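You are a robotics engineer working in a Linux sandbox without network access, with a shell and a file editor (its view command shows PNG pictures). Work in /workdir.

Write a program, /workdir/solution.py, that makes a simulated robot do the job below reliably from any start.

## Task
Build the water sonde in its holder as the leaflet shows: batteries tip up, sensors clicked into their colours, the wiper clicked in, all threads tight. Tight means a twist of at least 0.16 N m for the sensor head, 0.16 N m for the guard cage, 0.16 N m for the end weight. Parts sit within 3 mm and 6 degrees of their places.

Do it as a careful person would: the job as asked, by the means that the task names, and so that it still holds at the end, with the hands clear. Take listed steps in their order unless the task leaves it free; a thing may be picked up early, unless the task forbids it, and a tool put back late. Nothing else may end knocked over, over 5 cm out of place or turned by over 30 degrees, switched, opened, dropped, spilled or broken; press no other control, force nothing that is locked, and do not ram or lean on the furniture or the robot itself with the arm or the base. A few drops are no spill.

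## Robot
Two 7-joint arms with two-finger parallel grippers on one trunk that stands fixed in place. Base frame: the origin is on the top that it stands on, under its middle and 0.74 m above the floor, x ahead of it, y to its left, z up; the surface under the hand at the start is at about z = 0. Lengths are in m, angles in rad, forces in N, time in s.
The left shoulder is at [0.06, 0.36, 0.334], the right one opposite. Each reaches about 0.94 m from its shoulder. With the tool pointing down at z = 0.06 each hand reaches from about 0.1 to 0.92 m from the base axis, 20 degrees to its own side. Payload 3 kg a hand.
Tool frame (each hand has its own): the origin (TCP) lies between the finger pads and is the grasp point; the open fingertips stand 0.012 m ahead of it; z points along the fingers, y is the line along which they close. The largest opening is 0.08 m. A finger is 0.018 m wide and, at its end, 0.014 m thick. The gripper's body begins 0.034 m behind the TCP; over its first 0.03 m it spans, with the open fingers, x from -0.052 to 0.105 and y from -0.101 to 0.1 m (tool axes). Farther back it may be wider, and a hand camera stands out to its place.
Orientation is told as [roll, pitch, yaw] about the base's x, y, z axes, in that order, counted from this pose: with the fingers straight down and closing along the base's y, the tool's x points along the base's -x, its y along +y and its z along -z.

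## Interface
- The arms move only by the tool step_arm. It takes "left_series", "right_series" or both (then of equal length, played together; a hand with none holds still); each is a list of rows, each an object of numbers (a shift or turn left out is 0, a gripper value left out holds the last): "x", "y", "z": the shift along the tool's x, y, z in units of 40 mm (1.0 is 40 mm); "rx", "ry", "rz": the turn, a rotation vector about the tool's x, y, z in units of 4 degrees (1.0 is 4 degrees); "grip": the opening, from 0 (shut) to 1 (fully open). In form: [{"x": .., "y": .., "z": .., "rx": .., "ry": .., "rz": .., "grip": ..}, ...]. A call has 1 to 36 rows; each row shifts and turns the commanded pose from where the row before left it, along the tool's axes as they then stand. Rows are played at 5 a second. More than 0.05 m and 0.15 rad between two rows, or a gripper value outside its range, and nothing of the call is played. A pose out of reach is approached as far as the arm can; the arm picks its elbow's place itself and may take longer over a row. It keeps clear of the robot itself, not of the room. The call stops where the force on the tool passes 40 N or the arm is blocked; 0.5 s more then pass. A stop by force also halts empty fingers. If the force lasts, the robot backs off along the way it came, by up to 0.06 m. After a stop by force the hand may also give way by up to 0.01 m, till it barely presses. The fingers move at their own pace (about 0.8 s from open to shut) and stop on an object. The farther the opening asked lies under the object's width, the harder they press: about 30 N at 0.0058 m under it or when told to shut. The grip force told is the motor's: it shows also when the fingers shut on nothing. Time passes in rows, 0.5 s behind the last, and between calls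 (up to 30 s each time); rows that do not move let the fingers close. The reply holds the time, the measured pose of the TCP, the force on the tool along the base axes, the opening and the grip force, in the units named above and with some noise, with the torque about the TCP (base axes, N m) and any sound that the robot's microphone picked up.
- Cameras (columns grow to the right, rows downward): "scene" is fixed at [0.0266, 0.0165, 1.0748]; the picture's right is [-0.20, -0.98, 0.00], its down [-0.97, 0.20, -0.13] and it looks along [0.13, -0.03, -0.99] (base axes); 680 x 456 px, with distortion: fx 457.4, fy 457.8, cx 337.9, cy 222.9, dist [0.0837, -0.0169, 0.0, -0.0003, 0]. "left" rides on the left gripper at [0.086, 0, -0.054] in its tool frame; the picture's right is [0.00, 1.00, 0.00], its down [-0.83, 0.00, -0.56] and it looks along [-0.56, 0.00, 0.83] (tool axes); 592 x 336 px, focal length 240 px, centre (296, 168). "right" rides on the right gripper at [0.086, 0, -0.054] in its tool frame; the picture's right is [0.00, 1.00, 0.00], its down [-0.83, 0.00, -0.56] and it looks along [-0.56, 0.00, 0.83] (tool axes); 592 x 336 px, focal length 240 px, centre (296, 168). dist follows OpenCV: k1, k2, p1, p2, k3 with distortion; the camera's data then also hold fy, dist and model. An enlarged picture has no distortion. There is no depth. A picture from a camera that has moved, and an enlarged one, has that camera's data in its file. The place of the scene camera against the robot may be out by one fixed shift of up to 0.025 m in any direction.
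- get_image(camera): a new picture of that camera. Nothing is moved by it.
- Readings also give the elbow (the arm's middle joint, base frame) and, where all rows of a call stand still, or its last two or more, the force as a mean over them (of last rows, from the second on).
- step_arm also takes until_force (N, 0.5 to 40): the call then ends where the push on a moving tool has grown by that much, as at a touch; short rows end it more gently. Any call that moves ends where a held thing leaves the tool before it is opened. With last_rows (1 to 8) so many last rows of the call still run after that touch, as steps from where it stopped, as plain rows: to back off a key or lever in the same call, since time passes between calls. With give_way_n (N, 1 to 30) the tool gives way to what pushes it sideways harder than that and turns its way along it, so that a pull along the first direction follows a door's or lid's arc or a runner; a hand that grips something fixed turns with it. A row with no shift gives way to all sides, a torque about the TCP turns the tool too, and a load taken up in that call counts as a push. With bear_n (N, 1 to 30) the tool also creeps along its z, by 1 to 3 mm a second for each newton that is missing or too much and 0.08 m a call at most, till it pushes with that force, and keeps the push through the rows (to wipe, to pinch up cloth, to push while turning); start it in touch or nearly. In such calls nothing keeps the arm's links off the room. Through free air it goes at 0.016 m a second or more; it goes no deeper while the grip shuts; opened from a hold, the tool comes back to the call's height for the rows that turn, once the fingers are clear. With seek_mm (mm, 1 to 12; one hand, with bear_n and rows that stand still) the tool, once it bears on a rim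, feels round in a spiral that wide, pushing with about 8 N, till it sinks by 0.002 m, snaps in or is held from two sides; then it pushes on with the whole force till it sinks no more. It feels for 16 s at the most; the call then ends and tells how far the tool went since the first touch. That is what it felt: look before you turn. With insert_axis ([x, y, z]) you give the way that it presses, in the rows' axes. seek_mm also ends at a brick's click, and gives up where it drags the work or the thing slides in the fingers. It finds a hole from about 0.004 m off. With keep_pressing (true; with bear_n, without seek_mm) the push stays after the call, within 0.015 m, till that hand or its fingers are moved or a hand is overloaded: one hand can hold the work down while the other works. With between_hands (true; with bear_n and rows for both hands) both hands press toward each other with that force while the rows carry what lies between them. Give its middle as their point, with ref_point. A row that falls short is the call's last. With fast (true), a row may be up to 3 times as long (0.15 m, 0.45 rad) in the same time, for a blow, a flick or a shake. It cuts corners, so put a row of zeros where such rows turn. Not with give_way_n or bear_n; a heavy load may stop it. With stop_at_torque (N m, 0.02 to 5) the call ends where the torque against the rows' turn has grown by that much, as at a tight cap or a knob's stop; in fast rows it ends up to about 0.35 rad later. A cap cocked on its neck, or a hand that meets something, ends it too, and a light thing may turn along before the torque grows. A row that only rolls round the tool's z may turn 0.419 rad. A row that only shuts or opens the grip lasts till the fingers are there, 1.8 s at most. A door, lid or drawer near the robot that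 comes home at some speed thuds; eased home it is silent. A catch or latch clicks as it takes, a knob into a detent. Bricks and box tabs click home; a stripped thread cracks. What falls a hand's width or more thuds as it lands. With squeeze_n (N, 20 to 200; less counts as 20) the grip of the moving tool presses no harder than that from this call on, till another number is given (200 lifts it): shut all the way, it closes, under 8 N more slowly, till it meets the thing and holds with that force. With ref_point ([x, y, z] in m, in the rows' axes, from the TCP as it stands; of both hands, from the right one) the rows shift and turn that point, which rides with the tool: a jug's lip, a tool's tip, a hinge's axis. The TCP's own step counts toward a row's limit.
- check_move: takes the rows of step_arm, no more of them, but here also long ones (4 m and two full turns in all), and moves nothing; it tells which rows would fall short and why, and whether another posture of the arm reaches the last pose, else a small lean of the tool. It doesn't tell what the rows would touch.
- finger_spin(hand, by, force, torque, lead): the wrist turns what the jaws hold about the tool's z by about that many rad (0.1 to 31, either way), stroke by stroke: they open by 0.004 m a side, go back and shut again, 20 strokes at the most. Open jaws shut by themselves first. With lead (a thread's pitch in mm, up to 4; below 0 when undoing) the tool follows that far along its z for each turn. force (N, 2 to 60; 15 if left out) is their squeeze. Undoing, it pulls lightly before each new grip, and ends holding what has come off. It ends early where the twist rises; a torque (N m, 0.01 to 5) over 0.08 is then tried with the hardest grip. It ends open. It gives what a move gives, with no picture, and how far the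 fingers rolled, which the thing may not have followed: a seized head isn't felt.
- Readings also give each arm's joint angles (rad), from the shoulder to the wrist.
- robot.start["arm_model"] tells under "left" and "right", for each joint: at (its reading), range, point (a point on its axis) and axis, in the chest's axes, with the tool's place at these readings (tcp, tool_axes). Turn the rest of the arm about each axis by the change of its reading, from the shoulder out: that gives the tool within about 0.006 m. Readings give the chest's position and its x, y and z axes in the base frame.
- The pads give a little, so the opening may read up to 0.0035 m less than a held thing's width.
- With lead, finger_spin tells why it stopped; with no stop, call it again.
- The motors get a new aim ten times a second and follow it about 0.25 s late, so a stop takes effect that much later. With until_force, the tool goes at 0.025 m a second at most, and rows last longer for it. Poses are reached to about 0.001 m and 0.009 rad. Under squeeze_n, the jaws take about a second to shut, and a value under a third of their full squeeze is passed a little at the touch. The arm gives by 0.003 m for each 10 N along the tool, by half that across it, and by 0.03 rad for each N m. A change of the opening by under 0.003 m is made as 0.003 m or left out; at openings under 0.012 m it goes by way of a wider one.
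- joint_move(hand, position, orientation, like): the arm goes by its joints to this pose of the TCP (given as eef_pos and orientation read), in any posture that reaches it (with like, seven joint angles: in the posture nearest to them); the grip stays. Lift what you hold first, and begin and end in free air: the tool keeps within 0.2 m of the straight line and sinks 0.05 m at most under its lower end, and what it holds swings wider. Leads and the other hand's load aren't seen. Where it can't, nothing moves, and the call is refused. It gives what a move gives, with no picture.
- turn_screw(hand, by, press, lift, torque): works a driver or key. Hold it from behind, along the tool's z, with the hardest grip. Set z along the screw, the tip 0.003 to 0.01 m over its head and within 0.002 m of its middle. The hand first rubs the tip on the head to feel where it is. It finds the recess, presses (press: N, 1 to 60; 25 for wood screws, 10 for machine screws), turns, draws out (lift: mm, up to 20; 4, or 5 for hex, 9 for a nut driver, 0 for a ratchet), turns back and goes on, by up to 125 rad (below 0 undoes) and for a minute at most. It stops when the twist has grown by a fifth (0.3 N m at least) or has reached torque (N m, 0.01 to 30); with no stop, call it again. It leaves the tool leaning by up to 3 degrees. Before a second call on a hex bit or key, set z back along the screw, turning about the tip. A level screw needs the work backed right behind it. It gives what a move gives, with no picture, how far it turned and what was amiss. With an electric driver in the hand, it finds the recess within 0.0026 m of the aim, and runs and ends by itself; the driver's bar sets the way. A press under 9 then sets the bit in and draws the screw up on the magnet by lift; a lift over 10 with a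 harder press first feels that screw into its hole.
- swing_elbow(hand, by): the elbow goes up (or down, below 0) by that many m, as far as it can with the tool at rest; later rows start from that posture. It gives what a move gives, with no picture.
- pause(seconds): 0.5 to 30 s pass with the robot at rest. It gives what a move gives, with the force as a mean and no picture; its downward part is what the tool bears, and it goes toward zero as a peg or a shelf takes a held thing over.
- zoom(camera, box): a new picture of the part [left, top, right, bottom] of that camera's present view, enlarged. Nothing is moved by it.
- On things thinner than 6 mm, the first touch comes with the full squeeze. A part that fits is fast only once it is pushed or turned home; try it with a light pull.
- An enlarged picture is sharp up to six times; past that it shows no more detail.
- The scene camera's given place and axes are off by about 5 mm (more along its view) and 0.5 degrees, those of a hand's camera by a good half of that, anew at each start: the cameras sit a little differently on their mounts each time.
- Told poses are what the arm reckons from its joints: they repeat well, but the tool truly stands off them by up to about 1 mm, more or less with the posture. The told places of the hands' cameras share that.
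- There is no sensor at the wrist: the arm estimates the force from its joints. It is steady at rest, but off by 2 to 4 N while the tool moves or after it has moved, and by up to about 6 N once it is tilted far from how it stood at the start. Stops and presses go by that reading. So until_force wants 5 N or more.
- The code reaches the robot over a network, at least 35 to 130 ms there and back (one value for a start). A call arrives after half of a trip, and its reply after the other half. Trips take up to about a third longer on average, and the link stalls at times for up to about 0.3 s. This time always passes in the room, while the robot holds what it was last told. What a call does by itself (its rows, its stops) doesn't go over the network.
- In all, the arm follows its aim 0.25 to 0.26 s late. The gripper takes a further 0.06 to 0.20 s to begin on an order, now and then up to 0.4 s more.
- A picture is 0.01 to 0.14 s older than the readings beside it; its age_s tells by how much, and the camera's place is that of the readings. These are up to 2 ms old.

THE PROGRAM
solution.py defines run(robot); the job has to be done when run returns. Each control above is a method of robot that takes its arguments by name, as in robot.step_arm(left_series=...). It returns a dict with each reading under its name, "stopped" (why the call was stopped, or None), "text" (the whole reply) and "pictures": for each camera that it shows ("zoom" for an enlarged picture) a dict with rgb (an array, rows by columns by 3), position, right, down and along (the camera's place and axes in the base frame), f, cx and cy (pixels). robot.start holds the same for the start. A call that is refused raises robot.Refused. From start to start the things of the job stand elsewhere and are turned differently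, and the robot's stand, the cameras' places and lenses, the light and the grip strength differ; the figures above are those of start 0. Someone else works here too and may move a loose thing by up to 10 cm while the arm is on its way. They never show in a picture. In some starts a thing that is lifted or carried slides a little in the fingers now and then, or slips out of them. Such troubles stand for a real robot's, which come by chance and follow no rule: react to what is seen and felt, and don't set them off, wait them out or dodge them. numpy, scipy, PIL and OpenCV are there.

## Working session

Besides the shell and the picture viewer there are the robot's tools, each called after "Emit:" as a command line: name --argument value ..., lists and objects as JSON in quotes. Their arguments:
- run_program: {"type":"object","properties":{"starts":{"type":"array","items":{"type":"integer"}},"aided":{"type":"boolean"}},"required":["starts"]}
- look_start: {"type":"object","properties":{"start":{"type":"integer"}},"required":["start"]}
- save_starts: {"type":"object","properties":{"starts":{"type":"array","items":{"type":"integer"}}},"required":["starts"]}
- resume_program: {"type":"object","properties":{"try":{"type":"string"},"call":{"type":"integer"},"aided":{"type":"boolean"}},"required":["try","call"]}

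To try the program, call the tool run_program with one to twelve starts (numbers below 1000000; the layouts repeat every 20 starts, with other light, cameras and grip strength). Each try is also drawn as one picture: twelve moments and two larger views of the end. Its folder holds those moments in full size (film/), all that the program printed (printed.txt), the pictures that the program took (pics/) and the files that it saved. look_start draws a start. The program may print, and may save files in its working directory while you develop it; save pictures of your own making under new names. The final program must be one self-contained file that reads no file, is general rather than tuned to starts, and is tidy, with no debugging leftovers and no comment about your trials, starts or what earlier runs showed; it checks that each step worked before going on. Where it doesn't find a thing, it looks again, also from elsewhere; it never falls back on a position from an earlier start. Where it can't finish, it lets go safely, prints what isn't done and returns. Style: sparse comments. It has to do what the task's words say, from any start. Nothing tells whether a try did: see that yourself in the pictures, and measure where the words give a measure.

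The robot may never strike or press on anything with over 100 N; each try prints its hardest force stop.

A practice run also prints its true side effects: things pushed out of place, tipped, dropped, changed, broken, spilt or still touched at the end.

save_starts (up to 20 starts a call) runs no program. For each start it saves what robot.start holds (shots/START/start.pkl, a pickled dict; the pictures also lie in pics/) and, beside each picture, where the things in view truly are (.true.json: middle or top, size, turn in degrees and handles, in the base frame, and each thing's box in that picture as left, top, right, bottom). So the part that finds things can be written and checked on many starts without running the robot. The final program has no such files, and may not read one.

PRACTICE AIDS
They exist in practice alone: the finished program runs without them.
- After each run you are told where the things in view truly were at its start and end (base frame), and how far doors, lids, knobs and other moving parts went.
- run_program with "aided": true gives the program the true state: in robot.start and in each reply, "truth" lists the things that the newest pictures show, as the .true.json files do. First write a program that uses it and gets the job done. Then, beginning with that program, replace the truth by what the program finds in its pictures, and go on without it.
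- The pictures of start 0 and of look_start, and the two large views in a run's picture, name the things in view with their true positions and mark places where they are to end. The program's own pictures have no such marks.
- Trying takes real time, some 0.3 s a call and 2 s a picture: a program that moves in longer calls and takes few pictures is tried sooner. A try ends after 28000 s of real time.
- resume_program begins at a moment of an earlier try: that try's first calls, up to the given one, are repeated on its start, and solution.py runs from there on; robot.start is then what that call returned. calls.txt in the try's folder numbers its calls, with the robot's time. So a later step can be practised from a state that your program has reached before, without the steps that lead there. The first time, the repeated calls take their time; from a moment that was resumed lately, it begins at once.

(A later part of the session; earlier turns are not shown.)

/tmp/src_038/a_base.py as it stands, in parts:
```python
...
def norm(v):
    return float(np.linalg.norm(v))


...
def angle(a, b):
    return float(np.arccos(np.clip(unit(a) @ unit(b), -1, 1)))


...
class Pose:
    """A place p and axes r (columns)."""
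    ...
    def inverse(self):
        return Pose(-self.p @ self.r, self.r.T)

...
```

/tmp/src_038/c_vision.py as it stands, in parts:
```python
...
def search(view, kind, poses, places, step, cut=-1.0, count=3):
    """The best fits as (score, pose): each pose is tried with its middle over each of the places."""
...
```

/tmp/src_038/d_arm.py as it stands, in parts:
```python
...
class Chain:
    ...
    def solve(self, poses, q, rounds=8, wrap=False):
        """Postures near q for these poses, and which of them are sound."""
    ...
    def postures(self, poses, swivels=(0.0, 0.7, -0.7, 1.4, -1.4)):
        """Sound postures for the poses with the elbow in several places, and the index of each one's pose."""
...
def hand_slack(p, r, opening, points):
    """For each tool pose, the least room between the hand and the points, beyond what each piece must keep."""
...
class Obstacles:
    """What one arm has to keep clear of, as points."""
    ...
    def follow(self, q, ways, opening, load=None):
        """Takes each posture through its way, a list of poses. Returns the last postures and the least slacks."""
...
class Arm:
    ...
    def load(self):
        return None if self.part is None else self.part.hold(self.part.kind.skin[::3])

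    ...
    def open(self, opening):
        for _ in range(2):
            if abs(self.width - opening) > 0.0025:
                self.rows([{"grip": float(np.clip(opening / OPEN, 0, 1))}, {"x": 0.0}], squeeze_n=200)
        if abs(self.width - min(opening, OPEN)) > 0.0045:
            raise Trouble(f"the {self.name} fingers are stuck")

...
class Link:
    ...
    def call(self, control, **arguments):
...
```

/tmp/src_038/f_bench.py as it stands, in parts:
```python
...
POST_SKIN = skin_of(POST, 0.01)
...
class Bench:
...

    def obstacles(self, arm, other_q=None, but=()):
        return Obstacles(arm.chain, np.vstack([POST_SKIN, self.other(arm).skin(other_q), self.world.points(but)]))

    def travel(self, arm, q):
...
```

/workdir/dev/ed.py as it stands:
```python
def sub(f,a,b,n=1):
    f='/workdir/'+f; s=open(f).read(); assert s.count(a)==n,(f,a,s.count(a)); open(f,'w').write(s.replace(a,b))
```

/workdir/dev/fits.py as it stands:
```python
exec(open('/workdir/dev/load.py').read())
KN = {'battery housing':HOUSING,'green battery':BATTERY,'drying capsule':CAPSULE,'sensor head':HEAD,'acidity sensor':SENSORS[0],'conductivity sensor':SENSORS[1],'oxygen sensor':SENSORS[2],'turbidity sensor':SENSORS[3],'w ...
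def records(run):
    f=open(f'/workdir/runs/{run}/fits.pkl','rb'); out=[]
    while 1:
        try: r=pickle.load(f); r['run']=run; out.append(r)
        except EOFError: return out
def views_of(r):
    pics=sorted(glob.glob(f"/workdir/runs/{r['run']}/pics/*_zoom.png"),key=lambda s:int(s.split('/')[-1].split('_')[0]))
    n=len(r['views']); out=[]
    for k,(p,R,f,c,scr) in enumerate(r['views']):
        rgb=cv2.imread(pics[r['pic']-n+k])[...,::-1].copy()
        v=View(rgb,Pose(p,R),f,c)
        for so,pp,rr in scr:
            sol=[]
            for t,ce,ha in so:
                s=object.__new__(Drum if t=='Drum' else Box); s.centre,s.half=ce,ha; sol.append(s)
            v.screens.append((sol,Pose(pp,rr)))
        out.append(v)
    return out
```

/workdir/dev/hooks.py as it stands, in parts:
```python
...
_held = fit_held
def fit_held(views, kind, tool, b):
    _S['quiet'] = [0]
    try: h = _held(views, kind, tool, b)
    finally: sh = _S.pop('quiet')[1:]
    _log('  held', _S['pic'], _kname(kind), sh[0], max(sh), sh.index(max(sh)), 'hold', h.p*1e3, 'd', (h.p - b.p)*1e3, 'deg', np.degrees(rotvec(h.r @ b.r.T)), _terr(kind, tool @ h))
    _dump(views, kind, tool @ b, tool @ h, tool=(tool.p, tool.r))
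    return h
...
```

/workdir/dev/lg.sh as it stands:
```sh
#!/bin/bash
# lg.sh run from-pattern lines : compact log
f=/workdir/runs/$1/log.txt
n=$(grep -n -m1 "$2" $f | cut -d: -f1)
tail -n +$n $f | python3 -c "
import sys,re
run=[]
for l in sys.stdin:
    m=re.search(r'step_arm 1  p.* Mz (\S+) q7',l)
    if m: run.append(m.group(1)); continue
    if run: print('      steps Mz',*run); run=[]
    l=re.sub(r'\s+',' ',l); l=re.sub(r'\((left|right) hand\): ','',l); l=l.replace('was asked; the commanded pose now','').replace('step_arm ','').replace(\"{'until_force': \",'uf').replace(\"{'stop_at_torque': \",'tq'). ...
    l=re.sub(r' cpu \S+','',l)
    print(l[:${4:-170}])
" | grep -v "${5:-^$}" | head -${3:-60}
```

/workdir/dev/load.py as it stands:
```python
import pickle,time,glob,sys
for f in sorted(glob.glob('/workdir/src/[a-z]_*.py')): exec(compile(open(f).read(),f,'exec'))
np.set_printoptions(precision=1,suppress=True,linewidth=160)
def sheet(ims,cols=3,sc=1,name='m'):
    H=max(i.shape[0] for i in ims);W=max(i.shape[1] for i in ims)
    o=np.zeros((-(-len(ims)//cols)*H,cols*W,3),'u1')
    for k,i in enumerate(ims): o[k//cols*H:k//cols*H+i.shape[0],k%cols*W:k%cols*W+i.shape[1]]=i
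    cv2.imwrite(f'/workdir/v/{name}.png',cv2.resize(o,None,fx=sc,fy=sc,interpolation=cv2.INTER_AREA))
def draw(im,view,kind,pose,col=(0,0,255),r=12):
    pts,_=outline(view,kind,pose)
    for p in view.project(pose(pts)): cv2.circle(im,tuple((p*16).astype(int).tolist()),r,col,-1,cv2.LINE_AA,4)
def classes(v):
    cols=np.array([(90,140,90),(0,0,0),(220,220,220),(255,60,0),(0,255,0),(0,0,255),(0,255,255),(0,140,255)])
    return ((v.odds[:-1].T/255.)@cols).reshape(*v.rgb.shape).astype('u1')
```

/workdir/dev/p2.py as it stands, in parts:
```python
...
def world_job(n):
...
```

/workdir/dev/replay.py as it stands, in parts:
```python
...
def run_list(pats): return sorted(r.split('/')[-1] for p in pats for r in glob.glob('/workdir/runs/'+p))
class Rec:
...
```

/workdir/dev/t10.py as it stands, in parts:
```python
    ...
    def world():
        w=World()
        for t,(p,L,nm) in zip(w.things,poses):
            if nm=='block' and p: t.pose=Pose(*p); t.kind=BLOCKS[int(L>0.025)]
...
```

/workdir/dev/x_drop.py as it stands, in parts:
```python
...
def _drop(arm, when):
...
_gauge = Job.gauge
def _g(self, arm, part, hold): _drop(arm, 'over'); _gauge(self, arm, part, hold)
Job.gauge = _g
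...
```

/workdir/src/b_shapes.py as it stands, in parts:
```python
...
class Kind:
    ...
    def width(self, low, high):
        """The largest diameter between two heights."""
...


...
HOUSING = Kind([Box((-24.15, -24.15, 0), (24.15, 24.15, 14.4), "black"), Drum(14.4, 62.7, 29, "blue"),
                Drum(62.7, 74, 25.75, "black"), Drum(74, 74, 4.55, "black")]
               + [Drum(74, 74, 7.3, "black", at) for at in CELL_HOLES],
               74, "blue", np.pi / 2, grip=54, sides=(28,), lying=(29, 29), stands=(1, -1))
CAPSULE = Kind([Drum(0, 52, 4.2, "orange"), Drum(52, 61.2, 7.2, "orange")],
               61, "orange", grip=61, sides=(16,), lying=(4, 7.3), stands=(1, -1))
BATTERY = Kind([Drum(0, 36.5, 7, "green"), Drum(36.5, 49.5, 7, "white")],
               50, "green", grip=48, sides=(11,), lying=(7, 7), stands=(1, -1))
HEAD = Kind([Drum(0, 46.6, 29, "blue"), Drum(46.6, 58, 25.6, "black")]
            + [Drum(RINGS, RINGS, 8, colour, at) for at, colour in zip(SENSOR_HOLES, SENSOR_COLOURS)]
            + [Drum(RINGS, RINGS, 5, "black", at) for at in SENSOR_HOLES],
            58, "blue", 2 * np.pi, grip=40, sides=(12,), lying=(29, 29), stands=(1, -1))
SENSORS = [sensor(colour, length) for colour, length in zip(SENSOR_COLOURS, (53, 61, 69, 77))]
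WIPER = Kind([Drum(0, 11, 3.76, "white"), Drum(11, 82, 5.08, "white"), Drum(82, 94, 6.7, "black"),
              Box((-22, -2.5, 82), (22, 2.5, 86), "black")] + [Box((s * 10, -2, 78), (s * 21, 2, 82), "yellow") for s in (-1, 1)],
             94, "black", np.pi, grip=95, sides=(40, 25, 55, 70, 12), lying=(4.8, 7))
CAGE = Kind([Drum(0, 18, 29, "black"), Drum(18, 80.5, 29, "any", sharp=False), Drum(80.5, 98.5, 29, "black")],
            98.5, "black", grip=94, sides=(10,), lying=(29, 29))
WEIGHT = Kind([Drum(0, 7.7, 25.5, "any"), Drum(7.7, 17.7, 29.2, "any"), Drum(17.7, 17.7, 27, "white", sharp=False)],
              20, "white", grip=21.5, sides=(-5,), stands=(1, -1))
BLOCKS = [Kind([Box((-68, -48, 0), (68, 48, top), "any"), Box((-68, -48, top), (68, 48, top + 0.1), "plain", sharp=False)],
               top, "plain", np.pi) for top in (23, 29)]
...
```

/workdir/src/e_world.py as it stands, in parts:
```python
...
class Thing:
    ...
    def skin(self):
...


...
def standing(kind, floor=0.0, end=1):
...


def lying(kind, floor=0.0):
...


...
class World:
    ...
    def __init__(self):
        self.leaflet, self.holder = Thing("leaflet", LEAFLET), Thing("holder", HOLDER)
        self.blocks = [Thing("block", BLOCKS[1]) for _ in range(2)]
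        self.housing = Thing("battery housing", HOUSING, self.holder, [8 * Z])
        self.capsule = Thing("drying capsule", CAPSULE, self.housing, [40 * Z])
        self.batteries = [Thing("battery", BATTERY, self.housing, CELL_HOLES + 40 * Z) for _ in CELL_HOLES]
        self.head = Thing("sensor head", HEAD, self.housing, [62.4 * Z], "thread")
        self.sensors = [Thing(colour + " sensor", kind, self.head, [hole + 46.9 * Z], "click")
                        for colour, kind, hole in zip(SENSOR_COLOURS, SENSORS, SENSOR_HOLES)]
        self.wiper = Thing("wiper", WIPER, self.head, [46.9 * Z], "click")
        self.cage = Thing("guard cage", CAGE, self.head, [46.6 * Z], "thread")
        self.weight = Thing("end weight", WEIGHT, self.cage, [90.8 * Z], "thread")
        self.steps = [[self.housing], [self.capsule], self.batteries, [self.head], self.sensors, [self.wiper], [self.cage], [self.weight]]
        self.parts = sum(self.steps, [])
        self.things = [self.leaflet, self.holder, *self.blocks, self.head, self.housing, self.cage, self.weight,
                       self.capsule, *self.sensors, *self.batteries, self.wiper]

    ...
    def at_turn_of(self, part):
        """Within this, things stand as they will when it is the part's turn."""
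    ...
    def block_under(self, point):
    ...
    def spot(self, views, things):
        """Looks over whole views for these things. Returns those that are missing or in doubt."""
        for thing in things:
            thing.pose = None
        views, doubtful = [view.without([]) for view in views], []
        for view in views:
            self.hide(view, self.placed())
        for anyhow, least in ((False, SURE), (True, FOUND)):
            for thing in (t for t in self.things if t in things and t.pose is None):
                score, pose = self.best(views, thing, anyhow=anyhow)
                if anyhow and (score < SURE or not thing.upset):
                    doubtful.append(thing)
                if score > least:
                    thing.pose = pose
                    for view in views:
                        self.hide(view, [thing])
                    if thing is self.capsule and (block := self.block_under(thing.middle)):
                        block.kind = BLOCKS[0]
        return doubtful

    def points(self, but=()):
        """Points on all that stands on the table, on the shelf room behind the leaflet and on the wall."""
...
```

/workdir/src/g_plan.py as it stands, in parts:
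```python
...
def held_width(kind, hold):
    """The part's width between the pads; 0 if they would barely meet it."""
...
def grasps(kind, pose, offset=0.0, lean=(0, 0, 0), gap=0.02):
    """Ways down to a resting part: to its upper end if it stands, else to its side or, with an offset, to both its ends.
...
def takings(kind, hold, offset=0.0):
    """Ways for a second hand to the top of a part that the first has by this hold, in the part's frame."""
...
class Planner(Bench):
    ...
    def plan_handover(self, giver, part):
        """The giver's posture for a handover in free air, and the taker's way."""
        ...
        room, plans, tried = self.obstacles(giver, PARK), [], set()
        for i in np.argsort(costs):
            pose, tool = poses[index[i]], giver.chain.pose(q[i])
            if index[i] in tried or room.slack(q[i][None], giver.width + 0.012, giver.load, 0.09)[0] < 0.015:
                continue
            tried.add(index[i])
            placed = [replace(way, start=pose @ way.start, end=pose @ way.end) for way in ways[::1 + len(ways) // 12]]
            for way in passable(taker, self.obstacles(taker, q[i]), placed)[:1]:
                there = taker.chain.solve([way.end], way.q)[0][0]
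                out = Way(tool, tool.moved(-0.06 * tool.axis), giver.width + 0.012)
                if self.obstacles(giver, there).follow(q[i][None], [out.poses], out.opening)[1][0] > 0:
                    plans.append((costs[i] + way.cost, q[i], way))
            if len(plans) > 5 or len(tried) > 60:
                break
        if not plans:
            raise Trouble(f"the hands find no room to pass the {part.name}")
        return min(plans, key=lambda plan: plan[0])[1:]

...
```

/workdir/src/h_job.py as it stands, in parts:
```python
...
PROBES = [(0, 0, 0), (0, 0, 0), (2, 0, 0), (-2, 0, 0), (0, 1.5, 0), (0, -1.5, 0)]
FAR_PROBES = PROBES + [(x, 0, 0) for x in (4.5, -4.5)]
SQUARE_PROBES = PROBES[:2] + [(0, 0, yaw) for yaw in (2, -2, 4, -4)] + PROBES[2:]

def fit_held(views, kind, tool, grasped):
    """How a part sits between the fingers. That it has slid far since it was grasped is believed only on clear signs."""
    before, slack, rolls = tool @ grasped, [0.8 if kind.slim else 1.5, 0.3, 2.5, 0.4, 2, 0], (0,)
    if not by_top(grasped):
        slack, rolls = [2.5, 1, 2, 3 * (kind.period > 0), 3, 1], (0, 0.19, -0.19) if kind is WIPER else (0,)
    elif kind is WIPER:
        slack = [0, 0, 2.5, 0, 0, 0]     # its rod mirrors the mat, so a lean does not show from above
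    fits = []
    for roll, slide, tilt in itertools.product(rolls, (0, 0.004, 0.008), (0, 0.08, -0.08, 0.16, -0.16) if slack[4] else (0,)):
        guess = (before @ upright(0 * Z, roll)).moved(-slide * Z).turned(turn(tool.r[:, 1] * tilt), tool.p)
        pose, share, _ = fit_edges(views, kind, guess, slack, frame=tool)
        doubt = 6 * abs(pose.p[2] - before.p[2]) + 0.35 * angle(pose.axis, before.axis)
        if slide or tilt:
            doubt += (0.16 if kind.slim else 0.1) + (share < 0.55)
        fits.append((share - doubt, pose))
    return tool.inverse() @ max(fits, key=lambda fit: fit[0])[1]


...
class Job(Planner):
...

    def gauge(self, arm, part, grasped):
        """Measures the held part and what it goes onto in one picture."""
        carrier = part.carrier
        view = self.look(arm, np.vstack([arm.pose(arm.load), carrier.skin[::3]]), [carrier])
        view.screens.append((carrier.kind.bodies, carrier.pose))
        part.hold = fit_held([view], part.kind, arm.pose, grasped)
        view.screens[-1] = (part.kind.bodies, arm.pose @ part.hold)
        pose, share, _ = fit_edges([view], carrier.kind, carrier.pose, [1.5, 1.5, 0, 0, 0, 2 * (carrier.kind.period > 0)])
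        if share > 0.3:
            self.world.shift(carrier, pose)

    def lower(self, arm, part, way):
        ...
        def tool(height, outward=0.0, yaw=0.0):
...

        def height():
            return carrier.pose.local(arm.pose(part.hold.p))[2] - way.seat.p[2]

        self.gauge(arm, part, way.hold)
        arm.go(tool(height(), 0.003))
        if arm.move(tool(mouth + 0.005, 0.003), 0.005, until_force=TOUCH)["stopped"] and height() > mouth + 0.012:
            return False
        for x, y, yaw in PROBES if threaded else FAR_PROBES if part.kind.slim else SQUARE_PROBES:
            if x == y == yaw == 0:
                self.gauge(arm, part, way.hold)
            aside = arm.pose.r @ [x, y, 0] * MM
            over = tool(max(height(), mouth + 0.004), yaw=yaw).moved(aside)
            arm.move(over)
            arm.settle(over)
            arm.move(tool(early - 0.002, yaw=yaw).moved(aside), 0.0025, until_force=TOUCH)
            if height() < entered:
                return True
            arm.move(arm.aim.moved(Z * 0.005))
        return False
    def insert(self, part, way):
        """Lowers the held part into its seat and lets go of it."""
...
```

```bash
cd /workdir && cat > dev/p7.py <<'E'
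# handover test for both givers on all worlds, by part
src=open('dev/p2.py').read().split("if __name__")[0]; exec(src)
import collections
def cases(J):
    w=J.world
    for part,poses in ((w.wiper,lying(WIPER)[:1]),(w.cage,lying(CAGE)[:1]),(w.batteries[0],lying(BATTERY)[:1]+standing(BATTERY,0,-1)[:1]),(w.sensors[0],lying(SENSORS[0])[:1]),(w.weight,lying(WEIGHT)[:1]+standing(WEIGHT,0,-1)[:1]),(w.housing,lying(HOUSING)[:1]),(w.head,lying(HEAD)[:1]),(w.capsule,lying(CAPSULE)[:1])):
        if len(sys.argv)>2 and sys.argv[2] not in part.name: continue
        for pose in poses:
            H=[x.hold for x in grasps(part.kind,pose) if takings(part.kind,x.hold)]
            for h in H[:2 if part.kind in (WIPER,CAGE) else 1]: yield part,h
for n in eval(sys.argv[1]):
    F,J=world_job(n); out=[]
    for part,h in cases(J):
        with J.world.at_turn_of(part):
            for arm in J.arms:
                arm.part,part.hold=part,h; F.width[arm.name]=held_width(part.kind,h) if hasattr(F,'width') else 0; J.link.call('pause',seconds=0); t=time.time()
                try: q,way=J.plan_handover(arm,part); r=f'{way.cost:.1f}'
                except Trouble as e: r='NO' if 'room' in str(e) else 'no'
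                out.append(f'{part.name.split()[-1][:3]}{arm.name[0]}:{r}'+(f'({time.time()-t:.0f}s)' if time.time()-t>4 else ''))
                arm.part=part.hold=None; F.width[arm.name]=0.08
    print(n,*out,flush=True)
E
grep -n "width\|def " dev/fake.py | head -20
```

```text
5:    def __init__(s,n,G):
9:    def set(s,h,q):
11:    def rep(s): s.n+=1; return dict(s.rd,stopped=None,text='',heard=None)
12:    def pause(s,seconds): s.t+=seconds; return s.rep()
13:    def joint_move(s,hand,position,orientation,like):
15:    def step_arm(s,**a):
22:                if 'grip' in r: s.rd[h+'_width']=r['grip']*.08
24:    def zoom(s,camera,box):
```

```bash
cd /workdir && sed -i "s/F.width\[arm.name\]=held_width(part.kind,h) if hasattr(F,'width') else 0/F.rd[arm.name+'_width']=held_width(part.kind,h)/; s/F.width\[arm.name\]=0.08/F.rd[arm.name+'_width']=0.08/" dev/p7.py && python3 - <<'E'
import sys; sys.path.insert(0,'dev')
from ed import sub
sub('src/b_shapes.py','20, "white", grip=21.5, sides=(-5,), stands=(1, -1))','20, "white", grip=21.5, sides=(-5,), lying=(29.2, 29.2), stands=(1, -1))')
E
(timeout 500 python3 dev/p7.py "range(0,20,2)" > /tmp/a.txt 2>&1 &); timeout 500 python3 dev/p7.py "range(1,20,2)"; sleep 5; cat /tmp/a.txt
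```

```text
1 wipl:NO wipr:NO wipl:NO wipr:NO cagl:0.3 cagr:0.3 cagl:0.5 cagr:0.5 batl:0.1 batr:0.1 batl:0.4 batr:0.4 senl:0.7 senr:0.7 weil:1.2 weir:1.2 houl:0.9 hour:0.9 heal:0.7 hear:0.7 capl:0.1 capr:0.1
3 wipl:NO wipr:NO wipl:NO wipr:NO cagl:0.3 cagr:0.3 cagl:0.5 cagr:0.5 batl:0.1 batr:0.1 batl:0.4 batr:0.4 senl:0.7 senr:0.7 weil:1.2 weir:1.2 houl:0.9 hour:0.9 heal:0.7(4s) hear:0.7(4s) capl:0.1 capr:0.1
5 wipl:NO wipr:NO wipl:NO wipr:NO cagl:0.3 cagr:0.3 cagl:0.6 cagr:0.5 batl:0.1 batr:0.1 batl:1.0 batr:0.4 senl:0.6 senr:0.6 weil:1.2 weir:1.0 houl:0.9 hour:0.9 heal:0.7 hear:0.7 capl:0.1 capr:0.1
7 wipl:NO wipr:NO wipl:NO wipr:NO cagl:0.3 cagr:0.3 cagl:0.5 cagr:0.5 batl:0.1 batr:0.1 batl:0.4 batr:0.4 senl:0.7 senr:0.7 weil:1.2 weir:1.2 houl:0.9 hour:0.9 heal:0.7 hear:0.7 capl:0.1 capr:0.1
9 wipl:NO wipr:NO wipl:NO wipr:NO cagl:0.3 cagr:0.3 cagl:0.5 cagr:0.5 batl:0.1 batr:0.1 batl:0.4 batr:0.4 senl:0.6 senr:0.6 weil:1.2 weir:1.2 houl:0.9 hour:0.9 heal:0.7 hear:0.7 capl:0.1 capr:0.1
11 wipl:NO wipr:NO wipl:NO wipr:NO cagl:0.3 cagr:0.3 cagl:0.5 cagr:0.5 batl:0.1 batr:0.1 batl:0.4 batr:0.4 senl:0.7 senr:0.7 weil:1.2 weir:1.2 houl:0.9 hour:0.9 heal:0.7 hear:0.7 capl:0.1 capr:0.1
13 wipl:NO wipr:NO wipl:NO wipr:NO cagl:0.2 cagr:0.3 cagl:0.6 cagr:0.5 batl:0.2 batr:0.1 batl:0.4 batr:0.4 senl:0.7(4s) senr:0.7 weil:0.5 weir:0.7 houl:0.9 hour:0.9 heal:0.8(5s) hear:0.7 capl:0.2 capr:0.1
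15 wipl:NO wipr:NO wipl:NO wipr:NO cagl:0.3 cagr:0.3 cagl:0.5 cagr:0.6 batl:0.1 batr:0.2 batl:0.4 batr:0.4 senl:0.7 senr:0.7 weil:0.8 weir:1.2 houl:0.9 hour:0.9 heal:0.7 hear:0.8(5s) capl:0.1 capr:0.2
17 wipl:NO wipr:NO wipl:NO wipr:NO cagl:0.3 cagr:0.3 cagl:0.5 cagr:0.5 batl:0.1 batr:0.1 batl:0.4 batr:0.4 senl:0.7 senr:0.7 weil:1.2 weir:1.2 houl:0.9 hour:0.9 heal:0.7 hear:0.7 capl:0.1 capr:0.1
19 wipl:NO wipr:NO wipl:NO wipr:NO cagl:0.3 cagr:0.3 cagl:0.5 cagr:0.5 batl:0.1 batr:0.1 batl:0.5 batr:0.4 senl:0.7 senr:0.7 weil:1.2 weir:1.2 houl:0.9 hour:0.9 heal:0.7 hear:0.7 capl:0.1 capr:0.1
0 wipl:NO wipr:NO wipl:NO wipr:NO cagl:0.3 cagr:0.3 cagl:0.5 cagr:0.6 batl:0.1 batr:0.2 batl:0.4 batr:1.0 senl:0.6 senr:0.7 weil:0.7 weir:1.2 houl:0.9 hour:0.9(4s) heal:0.8 hear:0.8(5s) capl:0.1 capr:0.2
2 wipl:NO wipr:NO wipl:NO wipr:NO cagl:0.3 cagr:0.3 cagl:0.6 cagr:0.5 batl:0.2 batr:0.1 batl:0.4 batr:0.4 senl:0.7(4s) senr:0.7 weil:0.7 weir:0.5 houl:0.9(4s) hour:0.9 heal:0.8(5s) hear:0.8 capl:0.2 capr:0.1
4 wipl:NO wipr:NO wipl:NO wipr:NO cagl:0.3 cagr:0.3 cagl:0.5 cagr:0.6 batl:0.1 batr:0.1 batl:0.4 batr:0.5 senl:0.7 senr:0.7 weil:1.0 weir:1.2 houl:0.9 hour:0.9 heal:0.7 hear:0.7 capl:0.1 capr:0.1
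6 wipl:NO wipr:NO wipl:NO wipr:NO cagl:0.3 cagr:0.3 cagl:0.5 cagr:0.5 batl:0.1 batr:0.1 batl:0.4 batr:0.4 senl:0.7(5s) senr:0.7(5s) weil:1.2 weir:1.2 houl:0.9 hour:0.9 heal:0.7 hear:0.7(4s) capl:0.1 capr:0.1
8 wipl:NO wipr:NO wipl:NO wipr:NO cagl:0.3 cagr:0.3 cagl:0.6 cagr:0.5 batl:0.2 batr:0.1 batl:1.0 batr:0.4 senl:1.0(4s) senr:0.7 weil:1.2 weir:0.7 houl:1.2(5s) hour:0.9 heal:0.9(5s) hear:0.7 capl:0.2 capr:0.1
10 wipl:NO wipr:NO wipl:NO wipr:NO cagl:0.3 cagr:0.3 cagl:0.5 cagr:0.5 batl:0.1 batr:0.1 batl:0.4 batr:0.5 senl:0.6 senr:0.7 weil:1.2 weir:1.2 houl:0.9 hour:0.9 heal:0.7 hear:0.7 capl:0.1 capr:0.1
12 wipl:NO wipr:NO wipl:NO wipr:NO cagl:0.3 cagr:0.3 cagl:0.5 cagr:0.5 batl:0.1 batr:0.1 batl:0.4 batr:0.4 senl:0.7 senr:0.7 weil:1.2 weir:1.2 houl:0.9 hour:0.9 heal:0.7 hear:0.7 capl:0.1 capr:0.1
14 wipl:NO wipr:NO wipl:NO wipr:NO cagl:0.3 cagr:0.3 cagl:0.5 cagr:0.5 batl:0.1 batr:0.1 batl:0.4 batr:0.4 senl:0.6 senr:0.7 weil:1.2 weir:1.2 houl:0.9 hour:0.9 heal:0.7 hear:0.7 capl:0.1 capr:0.1
16 wipl:NO wipr:NO wipl:NO wipr:NO cagl:0.3 cagr:0.3 cagl:0.5 cagr:0.5 batl:0.1 batr:0.1 batl:0.4 batr:0.4 senl:0.7 senr:0.7 weil:1.2 weir:1.2 houl:0.9 hour:0.9 heal:0.7 hear:0.7 capl:0.1 capr:0.1
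```

```bash
cd /workdir && cat > dev/t11.py <<'E'
src=open('dev/p2.py').read().split("if __name__")[0]; exec(src)
F,J=world_job(13); part=J.world.wiper
H=[x.hold for x in grasps(WIPER,lying(WIPER)[0]) if takings(WIPER,x.hold)]
for h in H: print(np.round(h.p*1e3,1),np.round(h.axis,2),len(takings(WIPER,h)))
_p=passable
def passable(arm,ob,ways,load=None):
    r=_p(arm,ob,ways,load)
    if len(ways)<=2:
        p=np.array([w.end.p for w in ways]); rr=np.array([w.end.r for w in ways])
        L.append((np.round(hand_slack(p,rr,ways[0].opening,ob.points)*1e3,1).tolist(),len(arm.chain.postures([w.start for w in ways])[0]),len(r)))
    return r
with J.world.at_turn_of(part):
  for h in H[:2]:
    for arm in J.arms:
        L=[]; arm.part,part.hold=part,h; F.rd[arm.name+'_width']=0.009; J.link.call('pause',seconds=0)
        try: q,way=J.plan_handover(arm,part); print('ok')
        except Trouble as e: print(e)
        print(len(L),L[:12]); arm.part=part.hold=None; F.rd[arm.name+'_width']=0.08
E
python3 dev/t11.py; grep -h "hand_over . *wiper\|hand_over.*wiper" runs/04[2]_*/log.txt runs/037_*/log.txt runs/038_*/log.txt | awk '{print $4}' | sort | uniq -c
```

```text
[40.   0.   8.4] [-1. -0. -0.] 2
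[25.   0.   8.4] [-1. -0. -0.] 2
[12.   0.   8.4] [-1. -0. -0.] 2
the hands find no room to pass the wiper
62 [([5.0, 5.0], 8, 8), ([5.5, 5.5], 10, 5), ([5.5, 5.5], 5, 5), ([5.5, 5.5], 10, 8), ([5.5, 5.5], 10, 8), ([-6.0, -6.0], 0, 0), ([5.5, 5.5], 1, 1), ([5.5, 5.5], 9, 9), ([5.5, 5.5], 8, 2), ([5.5, 5.5], 7, 7), ([5.5, 5.5], 7, 5), ([-2.9, -6.0], 6, 0)]
the hands find no room to pass the wiper
62 [([5.0, 5.0], 8, 8), ([5.5, 5.5], 9, 8), ([-6.0, 5.5], 10, 3), ([5.5, 5.5], 5, 5), ([5.5, 5.5], 10, 8), ([5.5, 5.5], 10, 8), ([-4.9, -4.9], 0, 0), ([5.5, 5.5], 10, 8), ([5.5, 5.5], 10, 10), ([-6.0, -6.0], 0, 0), ([5.5, 5.5], 9, 9), ([5.5, 5.5], 8, 8)]
the hands find no room to pass the wiper
62 [([5.0, 5.0], 8, 8), ([7.0, 7.0], 10, 5), ([7.0, 7.0], 10, 8), ([7.0, 7.0], 10, 8), ([-6.0, -6.0], 0, 0), ([7.0, 7.0], 9, 9), ([7.0, 7.0], 8, 2), ([7.0, 7.0], 7, 7), ([7.0, 7.0], 7, 5), ([-2.9, -6.0], 6, 0), ([7.0, 7.0], 8, 8), ([7.0, 7.0], 9, 9)]
the hands find no room to pass the wiper
62 [([5.0, 5.0], 8, 8), ([-6.0, 7.0], 10, 3), ([7.0, 7.0], 5, 5), ([7.0, 7.0], 10, 8), ([7.0, 7.0], 10, 8), ([7.0, 7.0], 10, 8), ([7.0, 7.0], 10, 10), ([-6.0, -6.0], 0, 0), ([7.0, 7.0], 9, 9), ([7.0, 7.0], 8, 8), ([-2.2, -2.2], 8, 0), ([7.0, 7.0], 7, 7)]
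      1 TROUBLE
     17 left
     20 right
```

```bash
cd /workdir && grep -n "skin(other_q\|\.skin(q\|obstacles(.*there" src/*.py && python3 - <<'E'
import sys; sys.path.insert(0,'dev')
from ed import sub
sub('src/f_bench.py','''    def obstacles(self, arm, other_q=None, but=()):
        return Obstacles(arm.chain, np.vstack([POST_SKIN, self.other(arm).skin(other_q), self.world.points(but)]))
''','''    def obstacles(self, arm, other_q=None, but=(), other_opening=None):
        other = self.other(arm).skin(other_q, other_opening)
        return Obstacles(arm.chain, np.vstack([POST_SKIN, other, self.world.points(but)]))
''')
sub('src/g_plan.py','''                there = taker.chain.solve([way.end], way.q)[0][0]
''','''                taken = self.obstacles(giver, taker.chain.solve([way.end], way.q)[0][0], other_opening=held_width(kind, way.hold))
''')
sub('src/g_plan.py','if self.obstacles(giver, there).follow(','if taken.follow(')
sub('src/e_world.py','''                    if thing is self.capsule and (block := self.block_under(thing.middle)):
                        block.kind = BLOCKS[0]
        return doubtful
''','''                    self.tell_blocks_apart()
        return doubtful

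    def tell_blocks_apart(self):
        """The lower block is the one that the capsule was first seen in."""
        if self.capsule_home is None and self.capsule.pose is not None and self.block_under(self.capsule.middle):
            self.capsule_home = self.capsule.middle
        for block in self.blocks:
            if self.capsule_home is not None and block.pose is not None:
                block.kind = BLOCKS[norm(block.pose.p - self.capsule_home) > 0.17]
''')
sub('src/e_world.py','''        self.blocks = [Thing("block", BLOCKS[1]) for _ in range(2)]
''','''        self.blocks, self.capsule_home = [Thing("block", BLOCKS[1]) for _ in range(2)], None
''')
E
(timeout 500 python3 dev/p7.py "range(0,20,2)" wiper > /tmp/a.txt 2>&1 &); timeout 500 python3 dev/p7.py "range(1,20,2)" wiper; sleep 3; cat /tmp/a.txt
python3 - <<'E'
import pickle,numpy as np
for n in range(20):
    T=pickle.load(open(f'/workdir/worlds/{n}.pkl','rb'))[0]
    c=T[8][0][0]; print(sorted(round(float(np.linalg.norm(T[k][0][0]-c)),2) for k in (2,3)),end=' ')
E
```

```text
src/f_bench.py:50:        return Obstacles(arm.chain, np.vstack([POST_SKIN, self.other(arm).skin(other_q), self.world.points(but)]))
src/g_plan.py:235:                if self.obstacles(giver, there).follow(q[i][None], [out.poses], out.opening)[1][0] > 0:
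1 wipl:0.5 wipr:0.5 wipl:0.5 wipr:0.5
3 wipl:0.5 wipr:0.5 wipl:0.5 wipr:0.5
5 wipl:0.5 wipr:0.5 wipl:0.5 wipr:0.5
7 wipl:0.5 wipr:0.5 wipl:0.5 wipr:0.5
9 wipl:0.5 wipr:0.5 wipl:0.5 wipr:0.5
11 wipl:0.5 wipr:0.5 wipl:0.5 wipr:0.5
13 wipl:0.6 wipr:0.5 wipl:0.5 wipr:0.5
15 wipl:0.5 wipr:0.6 wipl:0.5 wipr:0.5
17 wipl:0.5 wipr:0.5 wipl:0.5 wipr:0.5
19 wipl:0.5 wipr:0.5 wipl:0.5 wipr:0.5
0 wipl:0.5 wipr:0.6 wipl:0.5 wipr:0.5
2 wipl:0.6 wipr:0.5 wipl:0.5 wipr:0.5
4 wipl:0.5 wipr:0.6 wipl:0.5 wipr:0.5
6 wipl:0.5 wipr:0.5 wipl:0.5 wipr:0.5
8 wipl:0.6 wipr:0.5 wipl:0.5 wipr:0.5
10 wipl:0.5 wipr:0.5 wipl:0.5 wipr:0.5
12 wipl:0.5 wipr:0.5 wipl:0.5 wipr:0.5
14 wipl:0.5 wipr:0.5 wipl:0.5 wipr:0.5
16 wipl:0.5 wipr:0.5 wipl:0.5 wipr:0.5
18 wipl:0.5 wipr:0.5 wipl:0.5 wipr:0.5
[0.05, 0.47] [0.05, 0.48] [0.04, 0.55] [0.05, 0.52] [0.05, 0.54] [0.04, 0.52] [0.05, 0.41] [0.05, 0.47] [0.04, 0.55] [0.04, 0.43] [0.04, 0.4] [0.04, 0.53] [0.04, 0.49] [0.05, 0.41] [0.04, 0.49] [0.05, 0.46] [0.04, 0.55] [0.05, 0.46] [0.05, 0.56] [0.04, 0.46] 
```

```bash
cd /workdir && cat dev/f4.py | head -30; dev/lg.sh 042_start311 "DROP guard" 12 170; grep -n "leaflet" runs/042_start311/log.txt | head -3 | cut -c1-120;  dev/lg.sh 042_start310 "DROP end" 400 150 | grep "end weight" | head -30
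```

```text
exec(open('/workdir/dev/fits.py').read())
run=sys.argv[1]; want=[int(a) for a in sys.argv[2:]]; ims=[]
for r in records(run):
    if r['pic'] in want and 'tool' in r:
        for v in views_of(r):
            k=KN[r['kind']]; px=v.project(Pose(*r['before'])(k.skin)); lo=np.maximum(px.min(0)-25,0).astype(int); hi=np.minimum(px.max(0)+25,v.size).astype(int)
            s=int(max(1,min(600//(hi[1]-lo[1]),400//(hi[0]-lo[0]))))
            im=cv2.resize(v.rgb[lo[1]:hi[1],lo[0]:hi[0],::-1].copy(),None,fx=s,fy=s,interpolation=cv2.INTER_CUBIC)
            for key,col in (('before',(0,255,255)),('after',(0,0,255))):
                pose=Pose(*r[key]); pts,_=outline(v,k,pose)
                for p in (v.project(pose(pts))-lo+.5)*s-.5: cv2.circle(im,tuple((p*16).astype(int).tolist()),20,col,-1,cv2.LINE_AA,4)
            cv2.putText(im,str(r['pic']),(5,20),0,.7,(255,0,255),2); ims.append(im)
sheet(ims,4,1.0)
[491 995s] DROP guard cage carry [529.7 -66. 219.3] 
[492 997s] l 3 p [529.4 -66.2 219.7] F [ 1.7 -2.6 -1.7] Mz -0.14 q7 -1.262 w 0.0633 g 0.1 thud 
[493 998s] !! TROUBLE in hand_over : the guard cage left the left hand 
[493 998s] find_on_thread guard cage 
[493 998s] search guard cage 
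[500 1014s] best guard cage 0.78 [568. -67.8 29. ] up 0 
[500 1014s] !! TROUBLE in plan_pick : no hand can get at the guard cage 
[500 1014s] find_on_thread guard cage 
[500 1014s] search guard cage 
[500 1014s] survey 
[540 1067s] best block 0.97 [370.3 181.7 0. ] up 1 
[540 1067s] best block 0.93 [ 265.1 -383.5 0. ] up 1 
2:[14 9s]   best leaflet 0.82 [588. -92.   0.] up 1 cpu 0.2
13:[77 106s]   best leaflet 0.94 [ 588. -104.    0.] up 1 cpu 0.2
[596 1098s] DROP end weight carry [539. 47.6 234.3] 
[598 1101s] !! TROUBLE in insert : the end weight left the left hand 
[598 1101s] find_on_thread end weight 
[598 1101s] search end weight 
[601 1104s] best end weight 0.36 [547.6 55.7 0. ] up 1 
[604 1108s] best end weight 0.38 [543.4 62.8 0. ] up 1 
[620 1125s] best end weight 0.49 [550.2 79.8 0. ] up 1 
[620 1125s] best end weight 0.49 [550.2 79.8 0. ] up 1 
[640 1154s] best end weight 0.49 [550.2 79.8 0. ] up 1 
[640 1154s] best end weight 0.49 [550.2 79.8 0. ] up 1 
[657 1174s] best end weight 0.50 [ 733.9 -597.9 0. ] up 1 
[657 1174s] best end weight 0.50 [ 733.9 -597.9 0. ] up 1 
[676 1199s] best end weight 0.50 [ 733.9 -597.9 0. ] up 1 
[676 1199s] best end weight 0.50 [ 733.9 -597.9 0. ] up 1 
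[676 1199s] !! TROUBLE in search : the end weight is nowhere to be seen 
[676 1199s] find_on_thread end weight 
[676 1199s] search end weight 
[716 1248s] best end weight 0.46 [550.8 80.4 0. ] up 1 
[716 1248s] best end weight 0.46 [550.8 80.4 0. ] up 1 
[733 1272s] best end weight 0.48 [ 668.3 -314.8 0. ] up 1 
[733 1272s] best end weight 0.48 [ 668.3 -314.8 0. ] up 1 
[752 1296s] best end weight 0.48 [ 668.3 -314.8 0. ] up 1 
[752 1296s] best end weight 0.48 [ 668.3 -314.8 0. ] up 1 
[752 1296s] !! TROUBLE in search : the end weight is nowhere to be seen 
[752 1296s] find_on_thread end weight 
[752 1296s] search end weight 
[759 1311s] best end weight 0.48 [645.4 81.2 0. ] up 1 
[762 1315s] best end weight 0.42 [541.9 64.2 0. ] up 1 
[815 1382s] best end weight 0.50 [551.7 80.2 0. ] up 1 
[815 1382s] best end weight 0.50 [551.7 80.2 0. ] up 1 
```

```bash
cd /workdir && python3 - <<'E'
import sys; sys.path.insert(0,'dev')
from ed import sub
# --- lenient gauge
sub('src/h_job.py','def fit_held(views, kind, tool, grasped):','def fit_held(views, kind, tool, grasped, wariness=1.0):')
sub('src/h_job.py','fits.append((share - doubt, pose))','fits.append((share - wariness * doubt, pose))')
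sub('src/h_job.py','FAR_PROBES = PROBES + [(x, 0, 0) for x in (4.5, -4.5)]','FAR_PROBES = PROBES + [(x, 0, 0) for x in (0, 4.5, -4.5)]')
sub('src/h_job.py','def gauge(self, arm, part, grasped):','def gauge(self, arm, part, grasped, stuck=False):')
sub('src/h_job.py','part.hold = fit_held([view], part.kind, arm.pose, grasped)',
    'part.hold = fit_held([view], part.kind, arm.pose, grasped, 0.35 if part.kind.slim and stuck != part.upset else 1.0)')
sub('src/h_job.py','''        for x, y, yaw in PROBES if threaded else FAR_PROBES if part.kind.slim else SQUARE_PROBES:
            if x == y == yaw == 0:
                self.gauge(arm, part, way.hold)
''','''        for tries, (x, y, yaw) in enumerate(PROBES if threaded else FAR_PROBES if part.kind.slim else SQUARE_PROBES):
            if x == y == yaw == 0:
                self.gauge(arm, part, way.hold, tries > 1)
''')
sub('dev/hooks.py','def fit_held(views, kind, tool, b):','def fit_held(views, kind, tool, b, *w):')
sub('dev/hooks.py','h = _held(views, kind, tool, b)','h = _held(views, kind, tool, b, *w)')
sub('dev/x_drop.py',"def _g(self, arm, part, hold): _drop(arm, 'over'); _gauge(self, arm, part, hold)","def _g(self, arm, part, *a): _drop(arm, 'over'); _gauge(self, arm, part, *a)")
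E
cat > dev/b5.py <<'E'
# strict against lenient held fits
exec(open('/workdir/dev/replay.py').read())
out=[]
for run in run_list(sys.argv[1:]):
    r=Rec(run); hand={}; h=None
    for l in r.log:
        if m:=re.search(r'plan_(pick|handover) .*?(left|right) end',l): h=m.group(2)
        if m:=re.search(r'held (\d+) ',l): hand[int(m.group(1))]=h
    for rec in r.R:
        k=KN.get(rec['kind'])
        if 'tool' not in rec or len(rec['views'])>1 or not k.slim or k is WIPER or not rec['truth']: continue
        T=[x for x in rec['truth'] if KN.get(x['name']) is k]; tool=Pose(*rec['tool']); b=tool.inverse()@Pose(*rec['before'])
        if not T: continue
        x=min(T,key=lambda x:norm(Pose(*rec['before'])(k.middle)-x['centre']))
        if norm(Pose(*rec['before'])(k.middle)-x['centre'])>0.02: continue
        v=views_of(rec)[0]; v.tint=r.tint[hand[rec['pic']]]
        t=[np.degrees(angle((tool@fit_held([v],k,tool,b,w)).axis,Z)) for w in (1,0.35)]
        out.append((abs(t[0]-x['tilt']),abs(t[1]-x['tilt'])))
        if max(out[-1])>3 or abs(t[0]-t[1])>2: print(run,rec['pic'],rec['kind'],'true',x['tilt'],'strict %.1f lenient %.1f'%tuple(t),flush=True)
o=np.array(out); print(len(o),(o>3).sum(0))
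E
(timeout 560 python3 dev/b5.py '042_start31[0-4]' '038_start30[37]' > /tmp/a.txt 2>&1 &); timeout 560 python3 dev/b5.py '042_start31[6-9]' '042_start30*' 2>&1 | tail -40; sleep 20; cat /tmp/a.txt
```

```text
042_start308 50 drying capsule true 1 strict 0.2 lenient 7.2
042_start308 55 green battery true 0 strict 0.3 lenient 3.0
042_start316 64 acidity sensor true 10 strict 0.2 lenient 4.6
042_start316 65 acidity sensor true 10 strict 0.3 lenient 8.9
042_start316 66 acidity sensor true 10 strict 0.5 lenient 9.3
042_start316 67 acidity sensor true 18 strict 0.5 lenient 0.5
042_start316 68 acidity sensor true 17 strict 0.3 lenient 0.3
042_start316 69 acidity sensor true 18 strict 0.1 lenient 0.1
042_start319 53 green battery true 0 strict 6.1 lenient 6.1
042_start319 54 green battery true 4 strict 0.2 lenient 0.2
042_start319 55 green battery true 5 strict 3.4 lenient 0.3
109 [8 9]
038_start303 54 acidity sensor true 0 strict 0.6 lenient 5.3
038_start307 159 turbidity sensor true 9 strict 0.2 lenient 3.7
038_start307 160 turbidity sensor true 9 strict 0.6 lenient 5.4
038_start307 161 turbidity sensor true 10 strict 0.9 lenient 4.9
038_start307 162 turbidity sensor true 15 strict 10.5 lenient 10.5
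038_start307 164 turbidity sensor true 11 strict 5.7 lenient 5.7
042_start313 54 green battery true 0 strict 0.0 lenient 12.1
042_start313 70 turbidity sensor true 8 strict 0.4 lenient 0.4
042_start313 71 turbidity sensor true 8 strict 0.7 lenient 0.7
042_start313 72 turbidity sensor true 7 strict 0.3 lenient 0.3
127 [ 8 10]
```

```bash
cd /workdir && ls && ls dev src && wc -l src/*.py && ls runs | tail -8
```

```text
data
dev
pics
runs
shots
solution.py
src
start0
v
worlds
dev:
__pycache__
b1.py
b2.py
b3.py
b4.py
b5.py
build.py
c1.py
c2.py
c3.py
c4.py
c5.py
c6.py
ed.py
f1.py
f10.py
f11.py
f12.py
f13.py
f14.py
f15.py
f16.py
f17.py
f2.py
f3.py
f4.py
f5.py
f6.py
f7.py
f8.py
f9.py
fake.py
fits.py
fix16.npy
geo.py
hooks.py
k1.py
kin0.py
lay.py
lg.sh
lib0.py
lib1.py
load.py
m.py
m1.py
m2.py
measure.py
mos.py
p1.py
p2.py
p3.py
p4.py
p5.py
p6.py
p7.py
rect.py
replay.py
resume.py
s1.py
s2.py
t1.py
t10.py
t11.py
t2.py
t3.py
t4.py
t5.py
t6.py
t7.py
t8.py
t9.py
w1.py
x_check.py
x_check2.py
x_drop.py
x_skew.py
x_survey.py

src:
a_base.py
b_shapes.py
c_vision.py
d_arm.py
e_world.py
f_bench.py
g_plan.py
h_job.py
    96 src/a_base.py
   151 src/b_shapes.py
   304 src/c_vision.py
   419 src/d_arm.py
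   251 src/e_world.py
   140 src/f_bench.py
   279 src/g_plan.py
   424 src/h_job.py
  2064 total
042_start312
042_start313
042_start314
042_start315
042_start316
042_start317
042_start318
042_start319
```

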